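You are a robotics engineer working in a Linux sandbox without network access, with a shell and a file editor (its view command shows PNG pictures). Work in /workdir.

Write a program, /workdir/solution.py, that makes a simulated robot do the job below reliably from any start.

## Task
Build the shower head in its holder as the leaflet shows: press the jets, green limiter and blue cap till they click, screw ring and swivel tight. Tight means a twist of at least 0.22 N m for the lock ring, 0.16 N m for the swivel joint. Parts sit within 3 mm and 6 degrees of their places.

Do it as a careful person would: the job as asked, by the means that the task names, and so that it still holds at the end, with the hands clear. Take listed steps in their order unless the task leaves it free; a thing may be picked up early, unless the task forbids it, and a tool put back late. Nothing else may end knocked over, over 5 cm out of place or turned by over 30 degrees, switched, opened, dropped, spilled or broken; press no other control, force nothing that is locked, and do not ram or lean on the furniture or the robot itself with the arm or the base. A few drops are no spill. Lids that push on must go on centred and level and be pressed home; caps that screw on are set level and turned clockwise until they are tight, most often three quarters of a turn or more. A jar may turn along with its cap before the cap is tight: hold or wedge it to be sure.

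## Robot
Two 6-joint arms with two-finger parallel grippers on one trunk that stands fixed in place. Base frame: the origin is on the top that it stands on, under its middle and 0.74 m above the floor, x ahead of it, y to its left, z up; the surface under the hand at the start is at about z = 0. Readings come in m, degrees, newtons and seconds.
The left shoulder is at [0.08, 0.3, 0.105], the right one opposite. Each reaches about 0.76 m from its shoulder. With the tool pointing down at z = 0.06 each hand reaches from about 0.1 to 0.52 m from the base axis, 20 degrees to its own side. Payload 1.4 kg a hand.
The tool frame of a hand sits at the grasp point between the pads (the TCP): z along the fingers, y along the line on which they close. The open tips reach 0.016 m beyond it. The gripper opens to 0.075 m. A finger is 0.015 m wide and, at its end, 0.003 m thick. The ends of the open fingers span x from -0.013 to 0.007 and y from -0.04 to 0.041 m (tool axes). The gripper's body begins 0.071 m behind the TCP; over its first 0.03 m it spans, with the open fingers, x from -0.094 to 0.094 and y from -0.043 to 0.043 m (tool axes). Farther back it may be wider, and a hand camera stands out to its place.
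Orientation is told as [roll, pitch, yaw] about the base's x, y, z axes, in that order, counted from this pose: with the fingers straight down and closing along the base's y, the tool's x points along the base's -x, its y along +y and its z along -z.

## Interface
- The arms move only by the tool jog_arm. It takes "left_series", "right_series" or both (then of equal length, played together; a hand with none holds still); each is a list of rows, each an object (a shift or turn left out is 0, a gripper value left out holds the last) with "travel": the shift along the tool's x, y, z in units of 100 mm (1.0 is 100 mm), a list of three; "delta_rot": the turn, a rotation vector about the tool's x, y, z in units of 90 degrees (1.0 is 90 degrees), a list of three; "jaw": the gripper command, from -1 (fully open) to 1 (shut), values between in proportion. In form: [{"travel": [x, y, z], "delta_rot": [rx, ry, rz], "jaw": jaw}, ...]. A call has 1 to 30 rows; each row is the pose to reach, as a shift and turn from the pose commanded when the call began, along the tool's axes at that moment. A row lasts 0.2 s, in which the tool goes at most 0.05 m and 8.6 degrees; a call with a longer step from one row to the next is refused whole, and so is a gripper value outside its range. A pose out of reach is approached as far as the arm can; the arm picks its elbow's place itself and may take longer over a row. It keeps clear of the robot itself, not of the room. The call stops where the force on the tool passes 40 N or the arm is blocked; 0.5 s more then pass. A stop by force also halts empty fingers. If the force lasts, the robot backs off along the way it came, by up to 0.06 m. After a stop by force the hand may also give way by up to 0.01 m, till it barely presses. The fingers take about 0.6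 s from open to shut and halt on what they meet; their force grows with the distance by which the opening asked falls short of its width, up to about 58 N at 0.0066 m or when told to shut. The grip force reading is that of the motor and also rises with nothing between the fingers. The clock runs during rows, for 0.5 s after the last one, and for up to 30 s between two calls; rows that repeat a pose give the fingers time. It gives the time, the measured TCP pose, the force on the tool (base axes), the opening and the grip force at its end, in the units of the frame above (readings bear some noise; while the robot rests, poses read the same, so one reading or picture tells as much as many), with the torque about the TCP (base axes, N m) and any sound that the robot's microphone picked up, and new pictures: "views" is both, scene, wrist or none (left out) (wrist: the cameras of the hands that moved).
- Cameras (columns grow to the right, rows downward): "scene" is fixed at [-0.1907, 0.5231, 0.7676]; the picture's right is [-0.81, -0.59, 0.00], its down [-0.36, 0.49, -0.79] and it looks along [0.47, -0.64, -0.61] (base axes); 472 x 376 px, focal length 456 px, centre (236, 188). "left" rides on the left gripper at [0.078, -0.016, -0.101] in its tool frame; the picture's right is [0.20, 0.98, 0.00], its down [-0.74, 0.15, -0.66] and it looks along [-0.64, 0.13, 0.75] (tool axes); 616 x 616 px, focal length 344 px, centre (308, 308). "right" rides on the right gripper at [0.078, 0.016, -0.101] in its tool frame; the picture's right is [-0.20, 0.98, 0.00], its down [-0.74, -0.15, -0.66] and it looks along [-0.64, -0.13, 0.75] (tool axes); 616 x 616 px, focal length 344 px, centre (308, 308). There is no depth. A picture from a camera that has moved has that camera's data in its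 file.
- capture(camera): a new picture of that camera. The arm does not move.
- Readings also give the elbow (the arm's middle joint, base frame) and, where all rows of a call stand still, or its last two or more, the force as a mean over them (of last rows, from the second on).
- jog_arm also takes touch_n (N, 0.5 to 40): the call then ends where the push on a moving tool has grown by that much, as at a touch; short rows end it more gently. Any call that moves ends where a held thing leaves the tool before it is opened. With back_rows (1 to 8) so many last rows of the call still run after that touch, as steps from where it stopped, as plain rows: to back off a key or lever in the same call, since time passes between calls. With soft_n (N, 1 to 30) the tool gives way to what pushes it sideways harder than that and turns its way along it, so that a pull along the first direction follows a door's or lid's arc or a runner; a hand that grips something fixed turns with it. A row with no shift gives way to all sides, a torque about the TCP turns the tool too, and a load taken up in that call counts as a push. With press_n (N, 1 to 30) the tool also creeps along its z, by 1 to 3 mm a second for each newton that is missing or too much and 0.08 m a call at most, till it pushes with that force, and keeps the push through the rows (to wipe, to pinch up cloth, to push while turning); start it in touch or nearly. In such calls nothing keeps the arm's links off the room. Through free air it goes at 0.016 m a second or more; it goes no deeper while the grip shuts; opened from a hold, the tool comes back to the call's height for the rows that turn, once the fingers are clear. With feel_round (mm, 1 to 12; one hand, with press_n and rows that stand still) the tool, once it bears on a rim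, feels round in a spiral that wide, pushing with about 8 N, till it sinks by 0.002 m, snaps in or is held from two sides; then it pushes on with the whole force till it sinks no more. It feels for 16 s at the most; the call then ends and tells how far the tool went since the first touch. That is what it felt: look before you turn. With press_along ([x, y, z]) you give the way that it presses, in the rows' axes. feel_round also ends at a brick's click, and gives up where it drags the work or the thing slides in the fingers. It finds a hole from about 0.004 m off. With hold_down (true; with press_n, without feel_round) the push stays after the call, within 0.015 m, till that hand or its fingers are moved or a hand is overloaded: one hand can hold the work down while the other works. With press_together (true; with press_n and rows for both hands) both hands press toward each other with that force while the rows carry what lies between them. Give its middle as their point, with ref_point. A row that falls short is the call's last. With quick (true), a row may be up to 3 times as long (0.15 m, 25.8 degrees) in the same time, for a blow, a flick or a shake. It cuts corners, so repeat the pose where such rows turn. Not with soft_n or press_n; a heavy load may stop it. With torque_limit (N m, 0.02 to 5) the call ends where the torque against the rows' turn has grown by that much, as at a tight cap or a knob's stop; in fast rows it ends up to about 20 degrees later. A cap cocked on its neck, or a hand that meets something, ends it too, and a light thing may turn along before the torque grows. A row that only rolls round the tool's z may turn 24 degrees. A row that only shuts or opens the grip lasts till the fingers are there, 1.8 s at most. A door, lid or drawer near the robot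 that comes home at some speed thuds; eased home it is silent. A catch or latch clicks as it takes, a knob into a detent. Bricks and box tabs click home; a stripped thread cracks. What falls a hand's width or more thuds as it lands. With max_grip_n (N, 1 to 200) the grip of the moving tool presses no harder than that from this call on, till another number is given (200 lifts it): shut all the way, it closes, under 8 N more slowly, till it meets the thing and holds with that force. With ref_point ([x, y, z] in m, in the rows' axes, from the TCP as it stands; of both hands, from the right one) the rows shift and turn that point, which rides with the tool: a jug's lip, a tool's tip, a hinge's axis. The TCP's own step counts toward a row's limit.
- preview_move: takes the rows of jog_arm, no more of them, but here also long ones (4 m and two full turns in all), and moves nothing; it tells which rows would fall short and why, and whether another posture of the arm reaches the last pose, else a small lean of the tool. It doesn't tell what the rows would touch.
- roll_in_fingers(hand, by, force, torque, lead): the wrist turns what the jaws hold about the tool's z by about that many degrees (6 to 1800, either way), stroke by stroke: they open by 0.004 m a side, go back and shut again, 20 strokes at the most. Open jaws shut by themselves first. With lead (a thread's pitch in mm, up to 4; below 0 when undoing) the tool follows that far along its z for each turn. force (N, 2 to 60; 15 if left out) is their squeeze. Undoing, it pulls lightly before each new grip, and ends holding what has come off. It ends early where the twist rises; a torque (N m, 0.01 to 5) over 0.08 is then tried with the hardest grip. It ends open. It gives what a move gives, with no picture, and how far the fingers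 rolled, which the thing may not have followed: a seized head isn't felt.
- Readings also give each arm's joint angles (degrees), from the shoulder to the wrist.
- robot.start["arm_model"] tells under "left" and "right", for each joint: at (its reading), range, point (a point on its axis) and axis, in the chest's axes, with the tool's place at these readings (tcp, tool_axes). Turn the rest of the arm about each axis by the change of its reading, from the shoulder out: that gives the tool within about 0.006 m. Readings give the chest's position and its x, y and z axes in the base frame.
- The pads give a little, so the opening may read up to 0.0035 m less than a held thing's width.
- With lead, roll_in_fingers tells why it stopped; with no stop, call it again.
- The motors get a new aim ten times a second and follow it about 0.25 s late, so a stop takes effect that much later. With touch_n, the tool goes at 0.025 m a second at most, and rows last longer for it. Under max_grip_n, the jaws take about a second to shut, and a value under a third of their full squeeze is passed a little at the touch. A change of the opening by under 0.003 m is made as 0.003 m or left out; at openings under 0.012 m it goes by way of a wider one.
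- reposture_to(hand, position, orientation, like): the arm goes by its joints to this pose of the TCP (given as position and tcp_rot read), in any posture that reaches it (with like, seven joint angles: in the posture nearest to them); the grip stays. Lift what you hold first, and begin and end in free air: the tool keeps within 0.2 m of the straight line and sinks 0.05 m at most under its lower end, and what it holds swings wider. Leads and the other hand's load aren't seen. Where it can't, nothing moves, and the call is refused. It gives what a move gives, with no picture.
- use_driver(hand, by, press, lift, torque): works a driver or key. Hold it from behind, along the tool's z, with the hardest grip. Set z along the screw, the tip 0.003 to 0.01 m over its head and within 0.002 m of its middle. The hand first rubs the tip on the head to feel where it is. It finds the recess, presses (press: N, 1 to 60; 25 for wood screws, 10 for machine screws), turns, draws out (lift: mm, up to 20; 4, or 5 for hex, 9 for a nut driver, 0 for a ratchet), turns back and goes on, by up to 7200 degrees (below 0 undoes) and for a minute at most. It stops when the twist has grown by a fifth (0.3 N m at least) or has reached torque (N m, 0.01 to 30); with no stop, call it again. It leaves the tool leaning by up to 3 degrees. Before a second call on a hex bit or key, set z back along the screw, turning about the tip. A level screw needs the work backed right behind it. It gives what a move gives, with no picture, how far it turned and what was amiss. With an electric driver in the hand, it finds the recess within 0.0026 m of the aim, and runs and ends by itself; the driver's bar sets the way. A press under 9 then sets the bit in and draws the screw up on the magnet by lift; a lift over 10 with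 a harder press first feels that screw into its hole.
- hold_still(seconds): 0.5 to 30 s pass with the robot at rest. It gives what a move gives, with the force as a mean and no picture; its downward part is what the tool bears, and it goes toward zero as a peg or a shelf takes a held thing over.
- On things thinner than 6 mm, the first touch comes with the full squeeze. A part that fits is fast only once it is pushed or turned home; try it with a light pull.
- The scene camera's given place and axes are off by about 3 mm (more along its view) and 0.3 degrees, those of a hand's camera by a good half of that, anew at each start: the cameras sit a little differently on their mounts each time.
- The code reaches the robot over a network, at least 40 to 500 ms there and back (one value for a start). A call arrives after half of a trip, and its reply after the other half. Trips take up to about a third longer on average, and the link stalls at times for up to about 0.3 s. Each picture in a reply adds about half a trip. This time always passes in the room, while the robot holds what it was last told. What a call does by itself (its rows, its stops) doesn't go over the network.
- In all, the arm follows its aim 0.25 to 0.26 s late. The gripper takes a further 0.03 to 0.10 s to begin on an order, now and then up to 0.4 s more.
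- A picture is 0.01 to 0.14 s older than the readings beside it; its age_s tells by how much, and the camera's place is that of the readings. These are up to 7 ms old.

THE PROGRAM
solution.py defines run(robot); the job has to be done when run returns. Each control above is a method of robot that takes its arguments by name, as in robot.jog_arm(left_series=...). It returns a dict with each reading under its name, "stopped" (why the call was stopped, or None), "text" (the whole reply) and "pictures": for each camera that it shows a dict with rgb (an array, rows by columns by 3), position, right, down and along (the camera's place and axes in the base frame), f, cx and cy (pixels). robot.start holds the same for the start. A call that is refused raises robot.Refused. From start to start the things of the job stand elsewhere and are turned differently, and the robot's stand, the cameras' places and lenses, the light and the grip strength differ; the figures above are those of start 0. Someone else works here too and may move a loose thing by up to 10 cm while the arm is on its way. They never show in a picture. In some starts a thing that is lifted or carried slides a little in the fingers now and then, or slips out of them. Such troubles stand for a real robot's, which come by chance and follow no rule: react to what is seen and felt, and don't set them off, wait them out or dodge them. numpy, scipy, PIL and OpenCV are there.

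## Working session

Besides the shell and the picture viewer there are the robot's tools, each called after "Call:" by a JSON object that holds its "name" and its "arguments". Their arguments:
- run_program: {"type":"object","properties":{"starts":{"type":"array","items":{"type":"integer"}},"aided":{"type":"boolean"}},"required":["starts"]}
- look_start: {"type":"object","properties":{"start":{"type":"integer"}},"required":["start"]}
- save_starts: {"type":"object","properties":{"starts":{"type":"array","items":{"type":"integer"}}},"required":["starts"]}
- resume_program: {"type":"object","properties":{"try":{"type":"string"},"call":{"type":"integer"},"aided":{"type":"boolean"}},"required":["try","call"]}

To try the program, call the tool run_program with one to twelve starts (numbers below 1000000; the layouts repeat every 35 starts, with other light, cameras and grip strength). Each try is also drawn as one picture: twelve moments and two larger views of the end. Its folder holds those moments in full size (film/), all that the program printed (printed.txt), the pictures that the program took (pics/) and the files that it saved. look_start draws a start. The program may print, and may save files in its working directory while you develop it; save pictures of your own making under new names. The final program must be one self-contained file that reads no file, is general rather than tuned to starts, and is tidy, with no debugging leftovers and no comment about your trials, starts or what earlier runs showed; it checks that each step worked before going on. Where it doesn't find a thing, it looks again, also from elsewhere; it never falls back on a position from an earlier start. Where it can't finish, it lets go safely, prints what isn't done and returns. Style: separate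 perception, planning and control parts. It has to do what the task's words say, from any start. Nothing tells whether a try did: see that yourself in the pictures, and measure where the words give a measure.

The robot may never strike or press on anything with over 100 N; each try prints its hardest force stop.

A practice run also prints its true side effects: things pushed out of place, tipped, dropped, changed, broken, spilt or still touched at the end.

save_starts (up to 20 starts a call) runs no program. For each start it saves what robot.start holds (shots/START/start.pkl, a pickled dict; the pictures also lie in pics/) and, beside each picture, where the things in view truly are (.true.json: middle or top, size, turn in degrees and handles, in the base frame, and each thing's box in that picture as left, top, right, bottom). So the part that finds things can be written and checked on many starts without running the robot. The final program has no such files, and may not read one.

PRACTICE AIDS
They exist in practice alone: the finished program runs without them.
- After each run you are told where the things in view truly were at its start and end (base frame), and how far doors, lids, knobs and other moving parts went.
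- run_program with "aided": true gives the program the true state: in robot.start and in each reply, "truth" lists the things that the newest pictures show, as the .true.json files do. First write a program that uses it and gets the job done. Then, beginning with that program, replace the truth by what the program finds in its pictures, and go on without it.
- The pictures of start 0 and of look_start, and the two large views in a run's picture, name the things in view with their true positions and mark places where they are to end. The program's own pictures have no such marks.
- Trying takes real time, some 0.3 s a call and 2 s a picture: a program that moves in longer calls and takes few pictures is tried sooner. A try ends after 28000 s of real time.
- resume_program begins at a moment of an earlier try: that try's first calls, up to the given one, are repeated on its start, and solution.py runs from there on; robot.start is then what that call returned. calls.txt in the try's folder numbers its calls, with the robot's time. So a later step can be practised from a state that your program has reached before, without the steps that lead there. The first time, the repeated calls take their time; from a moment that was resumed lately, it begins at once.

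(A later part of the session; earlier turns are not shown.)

```bash
cd /workdir; cat src/c_vision.py src/d_calibration.py
```

```text
# =============================================================================
# Perception: pictures, and fitting the models' edges to them
# =============================================================================

class Picture:
    """A picture with its camera; pose is the camera's pose in the world."""

    def __init__(self, data, camera):
        self.camera, self.masks = camera, None
        self.rgb = np.ascontiguousarray(data["rgb"]).astype(np.float32) / 255
        self.lab = cv2.cvtColor(self.rgb, cv2.COLOR_RGB2Lab)
        self.size = np.array(self.rgb.shape[1::-1])
        self.focal, self.centre = float(data["f"]), np.array([data["cx"], data["cy"]]) - 0.5
        left, _, right = np.linalg.svd(np.array([data["right"], data["down"], data["along"]]).T)
        self.told = frame(left @ right, data["position"])
        self.covered = np.zeros(self.rgb.shape[:2], bool)

    @property
    def pose(self):
        return self.told

    def doubt(self, thing):
        """The covariance with which a thing of known pose is foreseen in the picture."""
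        return spread(5, 0.4)

    def pixels(self, points):
        """Where points of the camera's frame show."""
        return points[..., :2] / np.maximum(points[..., 2:], 1e-3) * self.focal + self.centre

    def rays(self, pixels):
        flat = (np.asarray(pixels, float) - self.centre) / self.focal
        return np.concatenate([flat, np.ones(flat.shape[:-1] + (1,))], -1)

    def on_level(self, pixels, height=0.0):
        """Where the rays through these pixels meet a level plane of the world."""
        pose = self.pose
        rays = self.rays(pixels) @ pose[:3, :3].T
        return pose[:3, 3] + rays * (pose[2, 3] - height) / np.maximum(-rays[..., 2:], 0.05)

    def shows(self, points):
        """Whether points of the camera's frame are in the picture and clear of the gripper."""
        pixels = self.pixels(points)
        inside = (points[:, 2] > 0.02) & (pixels > 3).all(1) & (pixels < self.size - 4).all(1)
        columns, rows = np.rint(pixels[inside]).astype(int).T
        inside[inside] = ~self.covered[rows, columns]
        return inside


def sampled(image, pixels):
    pixels = pixels.astype(np.float32)
    return cv2.remap(image, pixels[..., 0], pixels[..., 1], cv2.INTER_LINEAR, borderMode=cv2.BORDER_REPLICATE)


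def fill_hull(mask, pixels):
    """Sets the mask within the convex hull of the pixels."""
    hull = cv2.convexHull(np.rint(np.clip(pixels, -9999, 9999) * 8).astype(np.int32))
    return cv2.fillConvexPoly(mask, hull, 1, shift=3)


class Trace:
    """The visible edge points of a body in a picture; pose takes the body to the camera's frame."""

    def __init__(self, picture, body, pose, screens=()):
        eye = inverse(pose)[:3, 3]
        edges = body.outline(eye)
        points = carry(pose, edges.points)
        pixels = picture.pixels(points)
        along = picture.pixels(carry(pose, edges.points + 1e-4 * edges.tangents)) - pixels
        out = picture.pixels(carry(pose, edges.points + 1e-4 * edges.outwards)) - pixels
        normals = along[:, ::-1] * (1, -1) / (np.linalg.norm(along, axis=1, keepdims=True) + 1e-12)
        normals *= np.where((normals * out).sum(1) < 0, -1, 1)[:, None]
        seen = picture.shows(points)
        seen[seen] = ~blocked(body.solids, eye, edges.points[seen], -0.15 * MM)
        rims = seen & edges.rim
        beside = pixels[rims] + normals[rims] * (0.25 * MM * picture.focal / points[rims, 2:])
        seen[rims] = ~blocked(body.solids, eye, carry(inverse(pose), picture.rays(beside) * (points[rims, 2:] + 0.2)))
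        for screen, screen_pose in screens:
            back = inverse(screen_pose)
            seen[seen] = ~blocked(screen.solids, back[:3, 3], carry(back, points[seen]), 0.7 * MM)
        self.picture, self.pose, self.count, self.index = picture, pose, int(seen.sum()), np.flatnonzero(seen)
        self.own, self.points, self.pixels = edges.points[seen], points[seen], pixels[seen]
        self.normals, self.contrast, self.rim = normals[seen], edges.contrast[seen], edges.rim[seen]

    def strength(self, reach):
        """How much the picture changes at each half-pixel step across each edge point."""
        steps = np.arange(-reach - 1, reach + 1.01, 0.5)
        across = self.pixels[:, None] + steps[:, None] * self.normals[:, None]
        along = self.normals[:, None, ::-1] * (1, -1)
        colours = sum(sampled(self.picture.lab, across + k * along) for k in (-1, 0, 1)) / 3
        change = (colours[:, 3:-1] - colours[:, 1:-3]) / 2 + (colours[:, 4:] - colours[:, :-4]) / 4
        signed = np.maximum(change[..., 0] * self.contrast[:, None], 0)
        return steps[2:-2], np.where(self.contrast[:, None], signed, np.linalg.norm(change * (1, 1.3, 1.3), axis=2))

    def offsets(self, reach):
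        """How far out of each point the picture's edge lies, and how clear it is (0 to 1)."""
        steps, strength = self.strength(reach)
        inner = strength[:, 1:-1]
        peaks = (inner >= strength[:, :-2]) & (inner > strength[:, 2:])
        scores = peaks * np.sqrt(inner) * np.exp(-(steps[1:-1] / reach) ** 2)
        best = scores.argmax(1) + 1
        before, top, after = (strength[np.arange(self.count), best + k] for k in (-1, 0, 1))
        fine = np.clip((before - after) / 2 / np.minimum(before - 2 * top + after, -1e-6), -0.5, 0.5)
        return steps[best] + fine / 2, (scores.max(1) > 0) * top ** 2 / (top ** 2 + 9)

    def jacobian(self):
        """How far each point moves across its edge when the body shifts and turns in its own frame."""
        depth = self.points[:, 2:]
        inward = -(self.normals * self.points[:, :2]).sum(1, keepdims=True) / depth
        slope = np.hstack([self.normals, inward]) * self.picture.focal / depth @ self.pose[:3, :3]
        return np.hstack([slope, np.cross(self.own, slope)])


# pose: body to camera; quality: the share of edge points that agree; information: from the picture alone.
Match = namedtuple("Match", "pose quality count information")


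def spread(millimetres, degrees):
    """The covariance of a pose that may be off by so much along and about its three axes."""
    return np.diag(np.r_[np.broadcast_to(millimetres, 3) * MM, np.radians(np.broadcast_to(degrees, 3))] ** 2)


def fit_edges(picture, body, guess, doubt, reaches=(4, 2.5, 2), screens=(), start=None):
    """Moves a guessed pose till the body's edges lie on those of the picture."""
    pose, prior = guess if start is None else start, np.linalg.inv(doubt)
    for reach in reaches:
        trace = Trace(picture, body, pose, screens)
        if trace.count < 8:
            return Match(pose, 0.0, trace.count, np.zeros((6, 6)))
        (offsets, clarity), slopes = trace.offsets(reach), trace.jacobian()
        pull, step = prior @ untwist(inverse(guess) @ pose), np.zeros(6)
        for scale in np.geomspace(reach * 0.7, max(reach * 0.15, 0.45), 7):
            weights = clarity / (1 + ((offsets - slopes @ step) / scale) ** 2) ** 2 / max(scale, 0.8) ** 2
            information = slopes.T @ (slopes * weights[:, None])
            step = np.linalg.solve(information + prior, slopes.T @ (weights * offsets) - pull)
        pose = pose @ twist(step)
    agree = np.abs(offsets - slopes @ step) < 0.9
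    return Match(pose, float((clarity * agree).mean()), trace.count, information)


def slide_onto_edges(picture, body, guess, span, screens=()):
    """The guess, shifted across the picture by up to span pixels to where most edges agree."""
    trace = Trace(picture, body, guess, screens)
    if trace.count < 8:
        return guess
    steps, strength = trace.strength(span * 1.42 + 2)
    strength = cv2.GaussianBlur(strength / (strength + 5), (0, 0), sigmaX=min(1 + span / 12, 3), sigmaY=0.01)
    ticks = np.linspace(-span, span, min(2 * round(span) + 1, 51))
    moves = np.stack(np.meshgrid(ticks, ticks), -1).reshape(-1, 2)
    cells = np.rint((moves @ trace.normals.T - steps[0]) * 2).astype(int)
    best = moves[strength[np.arange(trace.count), cells].sum(1).argmax()]
    middle = trace.pixels.mean(0)
    return turning(picture.rays(middle), picture.rays(middle + best)) @ guess


def locate(picture, body, pose, doubt, screens=()):
    """Finds a body that is expected at a pose in the world; screens are bodies that may hide it."""
    back = inverse(picture.pose)
    guess, screens = back @ pose, [(screen, back @ at) for screen, at in screens]
    span = min(45, 2.5 * math.sqrt(doubt.diagonal()[:3].max()) * picture.focal / length(guess[:3, 3]))
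    if span < 3:
        return fit_edges(picture, body, guess, doubt, screens=screens)
    rolls, reaches = ((0, -3, 3), (10, 6, 4, 2.5, 2)) if doubt[5, 5] > 0.03 ** 2 and span > 15 else ((0,), (4, 2.5, 2))
    starts = [slide_onto_edges(picture, body, about(guess[:3, 3], roll) @ guess, span, screens) for roll in rolls]
    return max((fit_edges(picture, body, guess, doubt, reaches, screens, start) for start in starts),
               key=lambda match: match.quality)


class Estimate:
    """A body's pose, refined from one picture to the next while the camera moves a little."""

    def __init__(self, body, pose, doubt):
        self.body, self.pose, self.doubt, self.match = body, pose, doubt, None

    def refine(self, picture, screens=(), least=0.3):
        """True if the picture showed the body."""
        self.doubt = self.doubt + spread(1, 0.25)
        match = self.match = locate(picture, self.body, self.pose, self.doubt, screens)
        if match.quality > least:
            self.pose = picture.pose @ match.pose
            self.doubt = np.linalg.inv(np.linalg.inv(self.doubt) + match.information)
        return match.quality > least
# =============================================================================
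# Perception: where a hand and its camera truly are
# =============================================================================

def measure_mount(side, picture, width, told):
    """The camera's pose in the tool's frame, from where it shows the fingers."""
    match = fit_edges(picture, fingers_body(side, width), inverse(told), spread(2, 0.17), (14, 10, 6, 4, 2.5, 2))
    return inverse(match.pose) if match.quality > 0.5 else told


class HandPicture(Picture):
    """A picture of a hand's camera, whose pose follows the arm's calibration."""

    PALM = np.array([(-94, -60, -67), (-94, 60, -67), (8, 60, -67), (8, -60, -67), (20, -60, -130), (20, 60, -130)])

    def __init__(self, data, calibration, joints, width):
        super().__init__(data, calibration.linkage.side)
        self.calibration, self.joints, self.width = calibration, joints, width
        fingers = [[finger_point(self.camera, width, finger, *point) for point in piece]
                   for finger in (1, -1) for piece in FINGER_PIECES]
        mask = np.zeros(self.covered.shape, np.uint8)
        for points in (*fingers, self.PALM):
            fill_hull(mask, self.pixels(carry(inverse(calibration.mount), np.array(points) * MM)))
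        self.covered = cv2.dilate(mask, np.ones((5, 5), np.uint8)) > 0

    @property
    def pose(self):
        return self.calibration.camera(self.joints)

    def doubt(self, thing):
        return self.calibration.doubt(self.joints, thing)


class Calibration:
    """Learns from views of the holder how an arm differs from its readings.

    The values are the joints' zero errors, their sag, and errors of the arm's stand and of its tool.
    """

    USUAL = np.radians(np.r_[np.zeros(6), 0.3, 0.0, 0.35, np.zeros(12)])
    SPREAD = np.r_[np.radians([1, 1.2, 1.2, 3.5, 3.5, 3.5, 0.25, 0.4, 0.3]),
                   0.02, 0.02, 0.007, np.radians([0.7, 1, 3]), 0.002, 0.002, 0.002, np.radians([0.25, 0.25, 0.25])]
    VIEW_ERROR = spread(0.4, 0.15)

    def __init__(self, linkage, mount):
        self.linkage, self.mount = linkage, mount
        self.views = []
        self.adopt(self.USUAL, np.diag(self.SPREAD ** 2))

    def adopt(self, values, covariance):
        self.values, self.covariance = values, covariance
        self.stand = shift(self.linkage.root) @ twist(values[9:15]) @ shift(-self.linkage.root)
        self.tool = twist(values[15:21])

    @staticmethod
    def loads(joints):
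        """The weight that bears on each joint, in units of its own."""
        upper, fore, wrist = np.sin(np.radians(np.cumsum(joints[1:4]) - (0, Linkage.CRANK, 0)))
        loads = np.zeros((6, 3))
        loads[1:4] = np.diag([upper + 0.6 * fore + 0.15 * wrist, 0.6 * fore + 0.15 * wrist, wrist])
        return loads

    def errors(self, joints):
        return np.degrees(self.values[:6] + self.loads(joints) @ self.values[6:9])

    def pose(self, joints):
        """The tool's true pose."""
        return self.stand @ self.linkage.pose(joints + self.errors(joints)) @ self.tool

    def camera(self, joints):
        return self.pose(joints) @ self.mount

    def solve(self, pose):
        """The joint readings at which the tool truly has this pose."""
        true = self.linkage.solve(inverse(self.stand) @ pose @ inverse(self.tool))
        return None if true is None else true - self.errors(true - np.degrees(self.values[:6]))

    def slopes(self, joints, thing):
        """How a thing seen from these joints seems to move, in its own frame, with each value."""
        points, axes, _ = self.linkage.chain(joints + self.errors(joints))
        tool = self.pose(joints)

        def turns(points, axes):
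            return np.hstack([np.cross(axes, thing[:3, 3] - points) @ thing[:3, :3], axes @ thing[:3, :3]]).T

        def shifts(axes):
            return np.hstack([axes @ thing[:3, :3], np.zeros((3, 3))]).T

        of_joints = turns(carry(self.stand, points), axes @ self.stand[:3, :3].T)
        return np.hstack([of_joints, of_joints @ self.loads(joints), shifts(np.eye(3)),
                          turns(self.linkage.root, np.eye(3)), shifts(tool[:3, :3].T),
                          turns(tool[:3, 3], tool[:3, :3].T)])

    def doubt(self, joints, thing):
        """The covariance with which a thing of known pose is foreseen in the picture."""
        slopes = self.slopes(joints, thing)
        return slopes @ self.covariance @ slopes.T + self.VIEW_ERROR

    def learn(self, joints, match, thing):
        weight = match.information @ np.linalg.inv(np.eye(6) + self.VIEW_ERROR @ match.information)
        self.views.append((joints, match.pose, thing, weight))
        for _ in range(3 if len(self.views) < 8 else 1):
            total = np.diag(self.SPREAD ** -2.0)
            pull = total @ (self.USUAL - self.values)
            for joints, seen, thing, weight in self.views:
                miss = untwist(inverse(thing) @ self.camera(joints) @ seen)
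                slopes = self.slopes(joints, thing)
                trust = 1 if len(self.views) < 6 or seen is match.pose else 1 / math.sqrt(1 + miss @ weight @ miss / 20)
                total += trust * slopes.T @ weight @ slopes
                pull -= trust * slopes.T @ weight @ miss
            self.adopt(self.values + np.linalg.solve(total, pull), np.linalg.inv(total))
```

```bash
cd /workdir; cat src/e_detect.py src/e_scene.py src/f_space.py
```

```text
# =============================================================================
# Perception: finding the holder, the leaflet and the parts
# =============================================================================

class Palette:
    """Tells colours apart by how they differ from the bench top's, as one camera sees it."""

    TINTS = {"teal": (-0.8, 0.13), "green": (-0.75, -0.5), "blue": (-0.58, 0.7), "orange": (0.55, -0.6),
             "brass": (0.2, -0.9)}
    PALE = np.array([-0.4, 0.92])

    def __init__(self, picture):
        tints, light = self.measure(picture)
        spots = picture.on_level(np.argwhere(np.ones_like(light))[:, ::-1]).reshape(*light.shape, 3)
        ahead = (np.abs(spots[..., :2] - (0.33, 0)) < (0.3, 0.45)).all(2) & ~picture.covered
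        bright = tints[ahead & (light > np.percentile(light[ahead], 90) - 0.7)]
        warm = bright @ self.PALE < np.percentile(bright @ self.PALE, 35)
        self.bench = self.commonest(bright, np.median(bright[warm], axis=0))

    @staticmethod
    def measure(picture):
        logs = np.log(cv2.GaussianBlur(picture.rgb, (0, 0), 0.9) + 0.02)
        return logs[..., ::2] - logs[..., 1:2], logs[..., 1]

    @staticmethod
    def commonest(tints, near):
        for _ in range(3):
            weights = np.exp(-((tints - near) ** 2).sum(1) / (2 * 0.03 ** 2))
            near = (weights @ tints + 30 * near) / (weights.sum() + 30)
        return near

    def masks(self, picture):
        """A mask for each colour, for pale or grey things, and for the bare bench."""
        tints, _ = self.measure(picture)
        tints -= self.commonest(tints[::5, ::5][~picture.covered[::5, ::5]], self.bench)
        along = tints @ np.array([unit(tint) for tint in self.TINTS.values()], np.float32).T
        vivid = along.max(2) > 0.32
        masks = {name: vivid & (along.argmax(2) == index) for index, name in enumerate(self.TINTS)}
        plain = cv2.dilate(vivid.astype(np.uint8), np.ones((5, 5), np.uint8)) == 0
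        paleness = cv2.GaussianBlur(tints @ self.PALE, (0, 0), 0.8)
        return {**masks, "pale": plain & (paleness > 0.065), "bench": plain & (np.abs(paleness) < 0.065)}


def blobs(mask, least):
    """The pixels (column, row) of each patch of the mask, largest first."""
    count, labels, stats, _ = cv2.connectedComponentsWithStats(mask.astype(np.uint8))
    return [np.argwhere(labels == label)[:, ::-1] for label in sorted(range(1, count), key=lambda at: -stats[at, 4])[:12]
            if stats[label, 4] >= least]


def find_holder(picture, masks):
    """The holder's pose, but for a half turn, or None. Its brass stem gives it away."""
    best, doubt = None, spread((12, 12, 0.1), (0.1, 0.1, 8))
    for blob in blobs(masks["brass"] & ~picture.covered, 40)[:6]:
        place = picture.on_level(blob.mean(0), 0.057) * (1, 1, 0)
        for yaw in range(0, 180, 15) if length(place) < 0.9 else ():
            guess = stance(place, yaw)
            match = locate(picture, HOLDER, guess, doubt + picture.doubt(guess))
            if match.count > 120 and match.quality > (best.quality if best else 0.6):
                best = match
    if best:
        seen = picture.pose @ best.pose
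        return stance(seen[:3, 3] * (1, 1, 0), bearing(seen[:, 0]))


def find_leaflet(pictures, masks, holder):
    """The pose of the leaflet, which stands off one long side of the holder, or None."""
    edges = LEAFLET.edges
    inner, outer = edges.points - 6 * MM * edges.outwards, edges.points + 10 * MM * edges.outwards
    places = np.array(list(itertools.product(np.arange(0.19, 0.34, 0.008), np.arange(-0.2, 0.2, 0.008), [0])))
    papers = []
    for picture, mask in zip(pictures, masks):
        light = picture.lab[..., 0] / np.median(picture.lab[..., 0][mask["bench"] & ~picture.covered])
        papers.append(cv2.blur(mask["pale"] * np.clip(light * 2 - 1, 0, 1.2).astype(np.float32), (3, 3)))
    tried = []
    for side, yaw in itertools.product((0, 180), range(-10, 11, 2)):
        facing, scores = holder @ about(UP, side), 0
        for picture, paper in zip(pictures, papers):
            points = carry(about(UP, yaw), np.vstack([inner, outer])) + places[:, None]
            points = carry(inverse(picture.pose) @ facing, points)
            shown = picture.shows(points.reshape(-1, 3)).reshape(len(places), 2, -1).all(1)
            values = sampled(paper, picture.pixels(points)).reshape(len(places), 2, -1)
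            scores += (shown * (values[:, 0] - values[:, 1])).sum(1)
        tried.append((scores.max(), facing @ stance(places[scores.argmax()], yaw)))
    score, pose = max(tried, key=lambda entry: entry[0])
    return pose if score > 35 else None


class Thing:
    """A loose part; merit tells how well it has been seen."""

    def __init__(self, kind, pose, merit=0.0):
        self.kind, self.pose, self.merit = kind, pose, merit

    @property
    def place(self):
        return carry(self.pose, self.kind.middle)

    @property
    def upright(self):
        return self.pose[2, 2] > 0.9


def silhouette(picture, kind, pose):
    """The pixels around a part's own colour. The lower faces of chrome parts mirror the bench."""
    points = carry(pose, kind.body.edges.points if kind.chrome else kind.cloud)
    if kind.chrome:
        points = points[points[:, 2] > points[:, 2].min() + 0.31 * np.ptp(points[:, 2])]
    return picture.pixels(carry(inverse(picture.pose), points))


class Patch:
    """A patch of one colour in a picture, to be explained by a part on the bench."""

    def __init__(self, picture, pixels, clear):
        self.picture, pad = picture, 10 + np.ptp(pixels, axis=0).max() // 2
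        self.corner, end = np.maximum(pixels.min(0) - pad, 0), pixels.max(0) + pad
        self.clear = clear[self.corner[1]:end[1], self.corner[0]:end[0]]
        self.mask = self.drawn(pixels)
        self.area, self.middle = self.mask.sum(), self.centroid(self.mask)
        around = cv2.dilate(self.mask, np.ones((7, 7), np.uint8)) > self.mask
        self.whole = self.clear[around].mean() ** 3

    def drawn(self, pixels):
        return fill_hull(np.zeros(self.clear.shape, np.uint8), pixels - self.corner) & self.clear

    def centroid(self, mask):
        moments = cv2.moments(mask, True)
        return self.corner + np.array([moments["m10"], moments["m01"]]) / max(moments["m00"], 1)

    def overlap(self, kind, pose):
        """How well the part's outline covers the patch (0 to 1); nothing if most of it is hidden."""
        outline = silhouette(self.picture, kind, pose)
        mask = self.drawn(outline)
        if mask.sum() < 0.45 * cv2.contourArea(cv2.convexHull(outline.astype(np.float32))):
            return 0.0
        return (mask & self.mask).sum() / max((mask | self.mask).sum(), 1)

    def laid_over(self, kind, rest, yaw):
        """The pose of a resting part whose outline is centred on the patch."""
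        height = carry(rest, kind.middle)[2]
        target = self.picture.on_level(self.middle, height)
        pose = stance(target * (1, 1, 0), yaw) @ rest
        for _ in range(2):
            mask = self.drawn(silhouette(self.picture, kind, pose))
            if mask.any():
                pose = shift(target - self.picture.on_level(self.centroid(mask), height)) @ pose
        return pose

    def guesses(self, kind, rest):
        """Poses that may explain the patch."""
        expected = self.drawn(silhouette(self.picture, kind, self.laid_over(kind, rest, 0))).sum()
        if not 0.3 * expected < self.area < 2.2 * expected:
            return []
        yaws = range(0, 360, 12) if abs(rest[2, 2]) < 0.9 else range(0, 90, 9) if kind.square else (0,)
        poses = [self.laid_over(kind, rest, yaw) for yaw in yaws]
        overlaps = np.array([self.overlap(kind, pose) for pose in poses])
        best = np.argsort(-overlaps)[:10 if kind.square else 8]
        return [poses[index] for index in best if overlaps[index] > max(0.5, overlaps.max() - 0.15)]

    def explain(self, choices, screens):
        """The Thing that fits the patch best, of some kinds in some rests, or None."""
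        best, highest = None, 0.0
        for kind, guess in [(kind, pose) for kind, rest in choices for pose in self.guesses(kind, rest)]:
            match = locate(self.picture, kind.body, guess, on_bench(guess, 2, 7) + self.picture.doubt(guess), screens)
            pose = self.picture.pose @ match.pose
            overlap = self.overlap(kind, pose)
            score = overlap + 2 * match.quality
            if overlap > (0.6 if kind.chrome else 0.68) and match.quality > 0.3 and score > highest:
                best, highest = Thing(kind, pose, math.sqrt(self.area) * self.whole * overlap * match.quality), score
        return best


def on_bench(pose, millimetres, degrees):
    """The covariance of a pose that may have slid and turned on a level surface."""
    turn = np.kron(np.eye(2), pose[:3, :3])
    return turn.T @ spread((millimetres, millimetres, 0.2), (0.3, 0.3, degrees)) @ turn
class Scene:
    """What is known of the bench: the holder with what is built on it, the leaflet, and the loose parts.

    upset holds the kinds of which a part may have fallen over.
    """

    CELL = 0.015

    def __init__(self):
        self.holder = self.leaflet = self.cells = self.unseen = None
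        self.loose, self.built, self.upset, self.palettes, self.plate = [], [], set(), {}, np.eye(4)
        self.leaflet_doubt = spread((12, 12, 0.1), (0.1, 0.1, 2))

    def settle(self, holder, leaflet):
        """Takes the fixtures' poses, and lays a grid of cells over the bench."""
        self.holder = holder if carry(inverse(holder), leaflet[:3, 3])[0] > 0 else holder @ about(UP, 180)
        self.leaflet = leaflet
        xs, ys = np.meshgrid(*(np.arange(low, high, self.CELL) for low, high in zip(BENCH_LOW, BENCH_HIGH)))
        self.cells = carry(self.holder, np.c_[xs.ravel(), ys.ravel(), np.zeros(xs.size)])
        self.unseen = np.ones(xs.shape, bool)

    def masks(self, picture):
        if picture.camera not in self.palettes:
            self.palettes[picture.camera] = Palette(picture)
        if picture.masks is None:
            picture.masks = self.palettes[picture.camera].masks(picture)
        return picture.masks

    def screens(self):
        """The bodies that may hide something, with their poses."""
        return [(HOLDER, self.holder), (LEAFLET, self.leaflet), *((part.kind.body, part.pose) for part in self.built)]

    def fixtures(self):
        """The solids of everything that isn't loose, with their poses."""
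        return [(HOLDER_HULL + WALLS, self.holder), (LEAFLET.solids, self.leaflet),
                *((part.kind.hull, part.pose) for part in self.built)]

    def over_bench(self, points, margin=0.0):
        flat = carry(inverse(self.holder), points)[..., :2]
        return ((flat > BENCH_LOW + margin) & (flat < BENCH_HIGH - margin)).all(-1)

    def in_sight(self, eye, spots, balls, held=()):
        """Whether spots of the bench can be seen past the fixtures, the robot and what it holds."""
        clear = self.over_bench(spots) & (spots[:, 2] < 2 * self.CELL)
        for solids, pose in self.fixtures() + [(thing.kind.hull, thing.pose) for thing in held]:
            back = inverse(pose)
            clear[clear] = ~blocked(solids, carry(back, eye), carry(back, spots[clear]), 4 * MM)
        rays, offsets = spots[clear] - eye, balls[:, :3] - eye
        along = (rays / np.linalg.norm(rays, axis=1, keepdims=True)) @ offsets.T
        clear[clear] = ((offsets ** 2).sum(1) - along.clip(0) ** 2 > (balls[:, 3] + 6 * MM) ** 2).all(1)
        return clear

    def clear_view(self, picture, balls, held):
        """The mask of the pixels that show the bench or what lies loose on it."""
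        columns, rows = picture.size // 4
        spots = picture.on_level(np.stack(np.meshgrid(range(columns), range(rows)), -1).reshape(-1, 2) * 4 + 1.5)
        clear = self.in_sight(picture.pose[:3, 3], spots, balls, held).reshape(rows, columns)
        return cv2.resize(clear.astype(np.uint8), picture.size, interpolation=cv2.INTER_NEAREST) & ~picture.covered

    def cells_shown(self, picture, camera, balls, held=()):
        """Which cells of the bench such a picture shows well, all round, from a camera pose."""
        points = carry(inverse(camera), self.cells)
        shown = picture.shows(points) & (np.linalg.norm(points, axis=1) < min(0.62, 2.4 * camera[2, 3]))
        shown[shown] = self.in_sight(camera[:3, 3], self.cells[shown], balls, held)
        return cv2.erode(shown.reshape(self.unseen.shape).astype(np.uint8), np.ones((3, 3), np.uint8)) > 0

    def refine_leaflet(self, picture):
        match = locate(picture, LEAFLET, self.leaflet, self.leaflet_doubt + picture.doubt(self.leaflet))
        if match.quality > 0.45 and match.count > 40:
            information = np.linalg.inv(np.eye(6) + match.information @ picture.doubt(self.leaflet)) @ match.information
            seen = picture.pose @ match.pose
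            self.leaflet = stance(seen[:3, 3] * (1, 1, 0), bearing(seen[:, 0]))
            self.leaflet_doubt = np.linalg.inv(np.linalg.inv(self.leaflet_doubt) + information)

    def update(self, picture, balls, held=()):
        """Forgets the parts whose places the picture shows bare, and notes the parts that it shows."""
        masks, clear = self.masks(picture), self.clear_view(picture, balls, held)
        self.unseen &= ~self.cells_shown(picture, picture.pose, balls, held)
        for thing in self.loose[:]:
            if self.share(picture, thing, "bench", clear) > 0.75:
                self.loose.remove(thing)
        for colour in dict.fromkeys(kind.colour for kind in KINDS):
            mask = masks[colour] & clear
            if colour == "pale":
                mask = cv2.morphologyEx(mask, cv2.MORPH_OPEN, np.ones((3, 3), np.uint8))
                mask = cv2.morphologyEx(mask, cv2.MORPH_CLOSE, np.ones((5, 5), np.uint8))
            choices = [(kind, rest) for kind in KINDS if kind.colour == colour
                       for rest in (kind.rests if kind in self.upset else kind.usual_rests)]
            for pixels in blobs(mask, 60 if colour == "pale" else 20):
                thing = Patch(picture, pixels, clear).explain(choices, self.screens())
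                if thing and thing.merit > 1:
                    self.note(thing)

    def share(self, picture, thing, colour, clear):
        """The share of a thing's outline that has this colour; nothing if too little of it is in view."""
        if carry(inverse(picture.pose), thing.place)[2] < 0.03:
            return 0.0
        outline = silhouette(picture, thing.kind, thing.pose)
        inside = (fill_hull(np.zeros(clear.shape, np.uint8), outline) & clear) > 0
        if inside.sum() < max(0.4 * cv2.contourArea(cv2.convexHull(outline.astype(np.float32))), 25):
            return 0.0
        return self.masks(picture)[colour][inside].mean()

    def note(self, thing):
        """Adds a sighting unless a better one holds its place. A piece of a large part may look like a small one."""
        rivals = [other for other in self.loose if other.kind.colour == thing.kind.colour
                  and length(other.place - thing.place) < max(0.8 * (other.kind.radius + thing.kind.radius), 0.024)]
        if all(thing.merit > 0.8 * other.merit * (other.kind.radius / thing.kind.radius) ** 1.5 for other in rivals):
            if thing.kind.reversible and any(other.pose[:3, 2] @ thing.pose[:3, 2] < -0.5 for other in rivals):
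                thing.pose = thing.pose @ about(Y, 180, thing.kind.middle)
            self.loose = [other for other in self.loose if other not in rivals] + [thing]

    def forget(self, thing):
        self.loose = [other for other in self.loose if other is not thing]

    def of_kind(self, kind):
        return [thing for thing in self.loose if thing.kind is kind]
# =============================================================================
# Planning: free space and routes through it
# =============================================================================

def row_of_balls(start, end, radius, count):
    return np.c_[np.linspace(start, end, count), np.full(count, radius)]


FINGER_BALLS = np.vstack([
    row_of_balls((4, 1.5, 14.5), (4, 5.5, -10), 2, 5), row_of_balls((-4.5, 1.5, 14.5), (-27, 2, -10), 2, 6),
    row_of_balls((3, 8, -17), (2, 22, -52), 4, 5), row_of_balls((-32, 3, -18), (-86, 10, -68), 4, 9),
    row_of_balls((-12, 5, -20), (-40, 14, -58), 6, 4), row_of_balls((0, 20, -66), (-84, 20, -70), 8, 5),
    row_of_balls((3, 3, -16), (5, 3, -64), 4, 6), row_of_balls((4, 12, -36), (5, 12, -60), 4, 3)])
PALM_BALLS = np.vstack([
    *(row_of_balls((x, -34, -81), (x, 34, -81), 14, 4) for x in (-6, -31, -57, -83)),
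    row_of_balls((-44, 0, -105), (-44, 0, -165), 36, 3), row_of_balls((0, 4, -122), (62, 13, -114), 16, 4),
    [(84, 16, -108, 17)]])
POST_BALLS = np.vstack([row_of_balls((2, 0, 0), (-58, 0, 600), 38, 18), [(0, 0, 10, 60)]]) * MM
# The stand as it is, and as the robot takes it when it keeps its arms clear of itself.
STAND_BALLS = np.vstack([POST_BALLS, *(row_of_balls((x, y - 90, 0), (x, y + 90, 0), 16, 8) * MM
                                       for x in (38, 82) for y in (-300, 300))])
BARRED_BALLS = np.vstack([POST_BALLS, *(row_of_balls((60, y - 70, z), (60, y + 70, z), 45, 6) * MM
                                        for z in (13, 43) for y in (-300, 300))])


def moved(pose, balls):
    return np.c_[carry(pose, balls[:, :3]), balls[:, 3]]


def hand_balls(side, widths, load):
    """Balls (x, y, z, radius) in the tool's frame that fill a hand, at one or more openings, and what it holds."""
    parts = [PALM_BALLS * (1, 1 if side == "right" else -1, 1, 1) * MM]
    parts += [(FINGER_BALLS + (0, width / MM / 2, 0, 0)) * (1, finger, 1, 1) * MM
              for width in np.atleast_1d(widths) for finger in (1, -1)]
    if load:
        parts.append(np.c_[carry(load.pose, load.kind.cloud), np.full(len(load.kind.cloud), 1 * MM)])
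    return np.vstack(parts)


def arm_balls(linkage, joints, hand):
    """The balls of an ideal arm: of its hand and wrist, its forearm, and its shoulder and upper arm."""
    (root, shoulder, elbow, knuckle, centre, _), axes, tool = linkage.chain(joints)
    outer = np.vstack([moved(tool, hand), (*(centre - axes[4] * linkage.sign * 0.05), 0.042)])
    links = np.c_[elbow + np.linspace(-0.2, 1, 7)[:, None] * (knuckle - elbow), np.full(7, 0.05)]
    inner = np.vstack([(*(root - UP * 0.08), 0.045), (*(root - UP * 0.035), 0.05),
                       (*(root + (shoulder - root) / 3 + UP * 0.01), 0.06),
                       np.c_[shoulder + np.linspace(0.15, 0.75, 5)[:, None] * (elbow - shoulder), np.full(5, 0.046)]])
    return outer, links, inner


def true_balls(calibration, joints, hand):
    """The same, where they truly are."""
    ideal = arm_balls(calibration.linkage, joints + calibration.errors(joints), moved(calibration.tool, hand))
    return [moved(calibration.stand, balls) for balls in ideal]


def gap_between(balls, others):
    squares = (balls[:, :3] ** 2).sum(1)[:, None] + (others[:, :3] ** 2).sum(1)
    return (np.sqrt(np.abs(squares - 2 * balls[:, :3] @ others[:, :3].T)) - balls[:, 3:] - others[:, 3]).min()


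class Space:
    """What an arm has to keep clear of: the table, convex solids, and balls."""

    def __init__(self, things, balls):
        normals, limits = [UP[None]], [np.zeros(1)]
        for solids, pose in things:
            for own_normals, own_limits in solids:
                normals.append(own_normals @ pose[:3, :3].T)
                limits.append(own_limits + normals[-1] @ pose[:3, 3])
        self.firsts = np.cumsum([0] + [len(each) for each in limits[:-1]])
        self.normals, self.limits, self.balls = np.vstack(normals), np.concatenate(limits), balls

    def distances(self, points):
        """How far each point is from each solid, at least; the table comes first."""
        return np.maximum.reduceat(self.normals @ points.T - self.limits[:, None], self.firsts)

    def gaps(self, balls):
        """The least distance from these balls to the table, and to everything else."""
        to_solids = (self.distances(balls[:, :3]) - balls[:, 3]).min(1)
        return to_solids[0], min(to_solids[1:].min(initial=1), gap_between(balls, self.balls))


class Router:
    """Finds routes in joint space for one arm with given openings and a given load."""

    REACH = np.array([0.45, 0.45, 0.4, 0.25, 0.18, 0.12]) * math.pi / 180

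    def __init__(self, calibration, space, barred, widths, load=None):
        self.calibration, self.space, self.barred = calibration, space, barred
        self.hand = hand_balls(calibration.linkage.side, widths, load)
        self.random = np.random.default_rng(0)

    def gaps(self, joints):
        """The arm's distance from the bench, from other things, and from where the robot stops it.
        The wrist must not cross the axis about which the arm swings."""
        linkage = self.calibration.linkage
        outer, links, inner = true_balls(self.calibration, joints, self.hand)
        read_outer, read_links, read_inner = arm_balls(linkage, joints, self.hand)
        to_robot = min(gap_between(outer, inner) + 3 * MM, gap_between(read_outer, read_inner) - 4 * MM,
                       gap_between(np.vstack([read_outer, read_links]), self.barred) - 5 * MM,
                       linkage.wrist_reach(joints) - 0.04)
        return np.array([*self.space.gaps(np.vstack([outer, links])), to_robot])

    @classmethod
    def span(cls, one, other):
        """About how far the hand goes between two joint positions."""
        return np.linalg.norm((other - one) * cls.REACH, axis=-1)

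    def route(self, start, goal, margins):
        """Joint positions from start to goal, or None; the margins narrow toward an end that is tighter."""
        ends = [(joints, self.gaps(joints) - 2 * MM) for joints in (start, goal)]

        def spare(joints):
            needed = np.min([margins, *(gaps + 0.15 * self.span(end, joints) for end, gaps in ends)], axis=0)
            return (self.gaps(joints) - needed).min()

        def free(one, other):
            done, whole = 0.0, self.span(one, other)
            while done < whole:
                left = spare(one + (other - one) * done / whole)
                if left < 0:
                    return False
                done += max(left * 0.7, 6 * MM)
            return True

        if free(start, goal):
            return [goal]
        trees = [[[start]], [[goal]]]
        low, high = Linkage.LOW + (5, 30, 30, 60, 30, 5), Linkage.HIGH - (5, 30, 25, 3, 30, 5)
        for attempt in range(600):
            near = start + (goal - start) * self.random.uniform()
            spread = np.array([8, 14, 14, 14, 8, 12]) * (0.5 + attempt / 60)
            via = np.clip(near + self.random.normal(size=6) * np.minimum(spread, 50), low, high)
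            if spare(via) < 0:
                continue
            joins = []
            for tree in trees:
                nearest = sorted(tree, key=lambda branch: len(branch) * 0.04 + self.span(branch[-1], via))[:2]
                joins.append(next((branch for branch in nearest if free(branch[-1], via)), None))
                if joins[-1]:
                    tree.append(joins[-1] + [via])
            if all(joins):
                return self.shortened(joins[0] + [via] + joins[1][::-1], free)[1:]
        return None

    @staticmethod
    def shortened(points, free):
        for share, index in itertools.product((1, 0.5, 0.5, 0.3), range(1, len(points) - 1)):
            before, point, after = points[index - 1:index + 2]
            moved = point + ((before + after) / 2 - point) * share
            if free(before, moved) and free(moved, after):
                points[index] = moved
        return points
```

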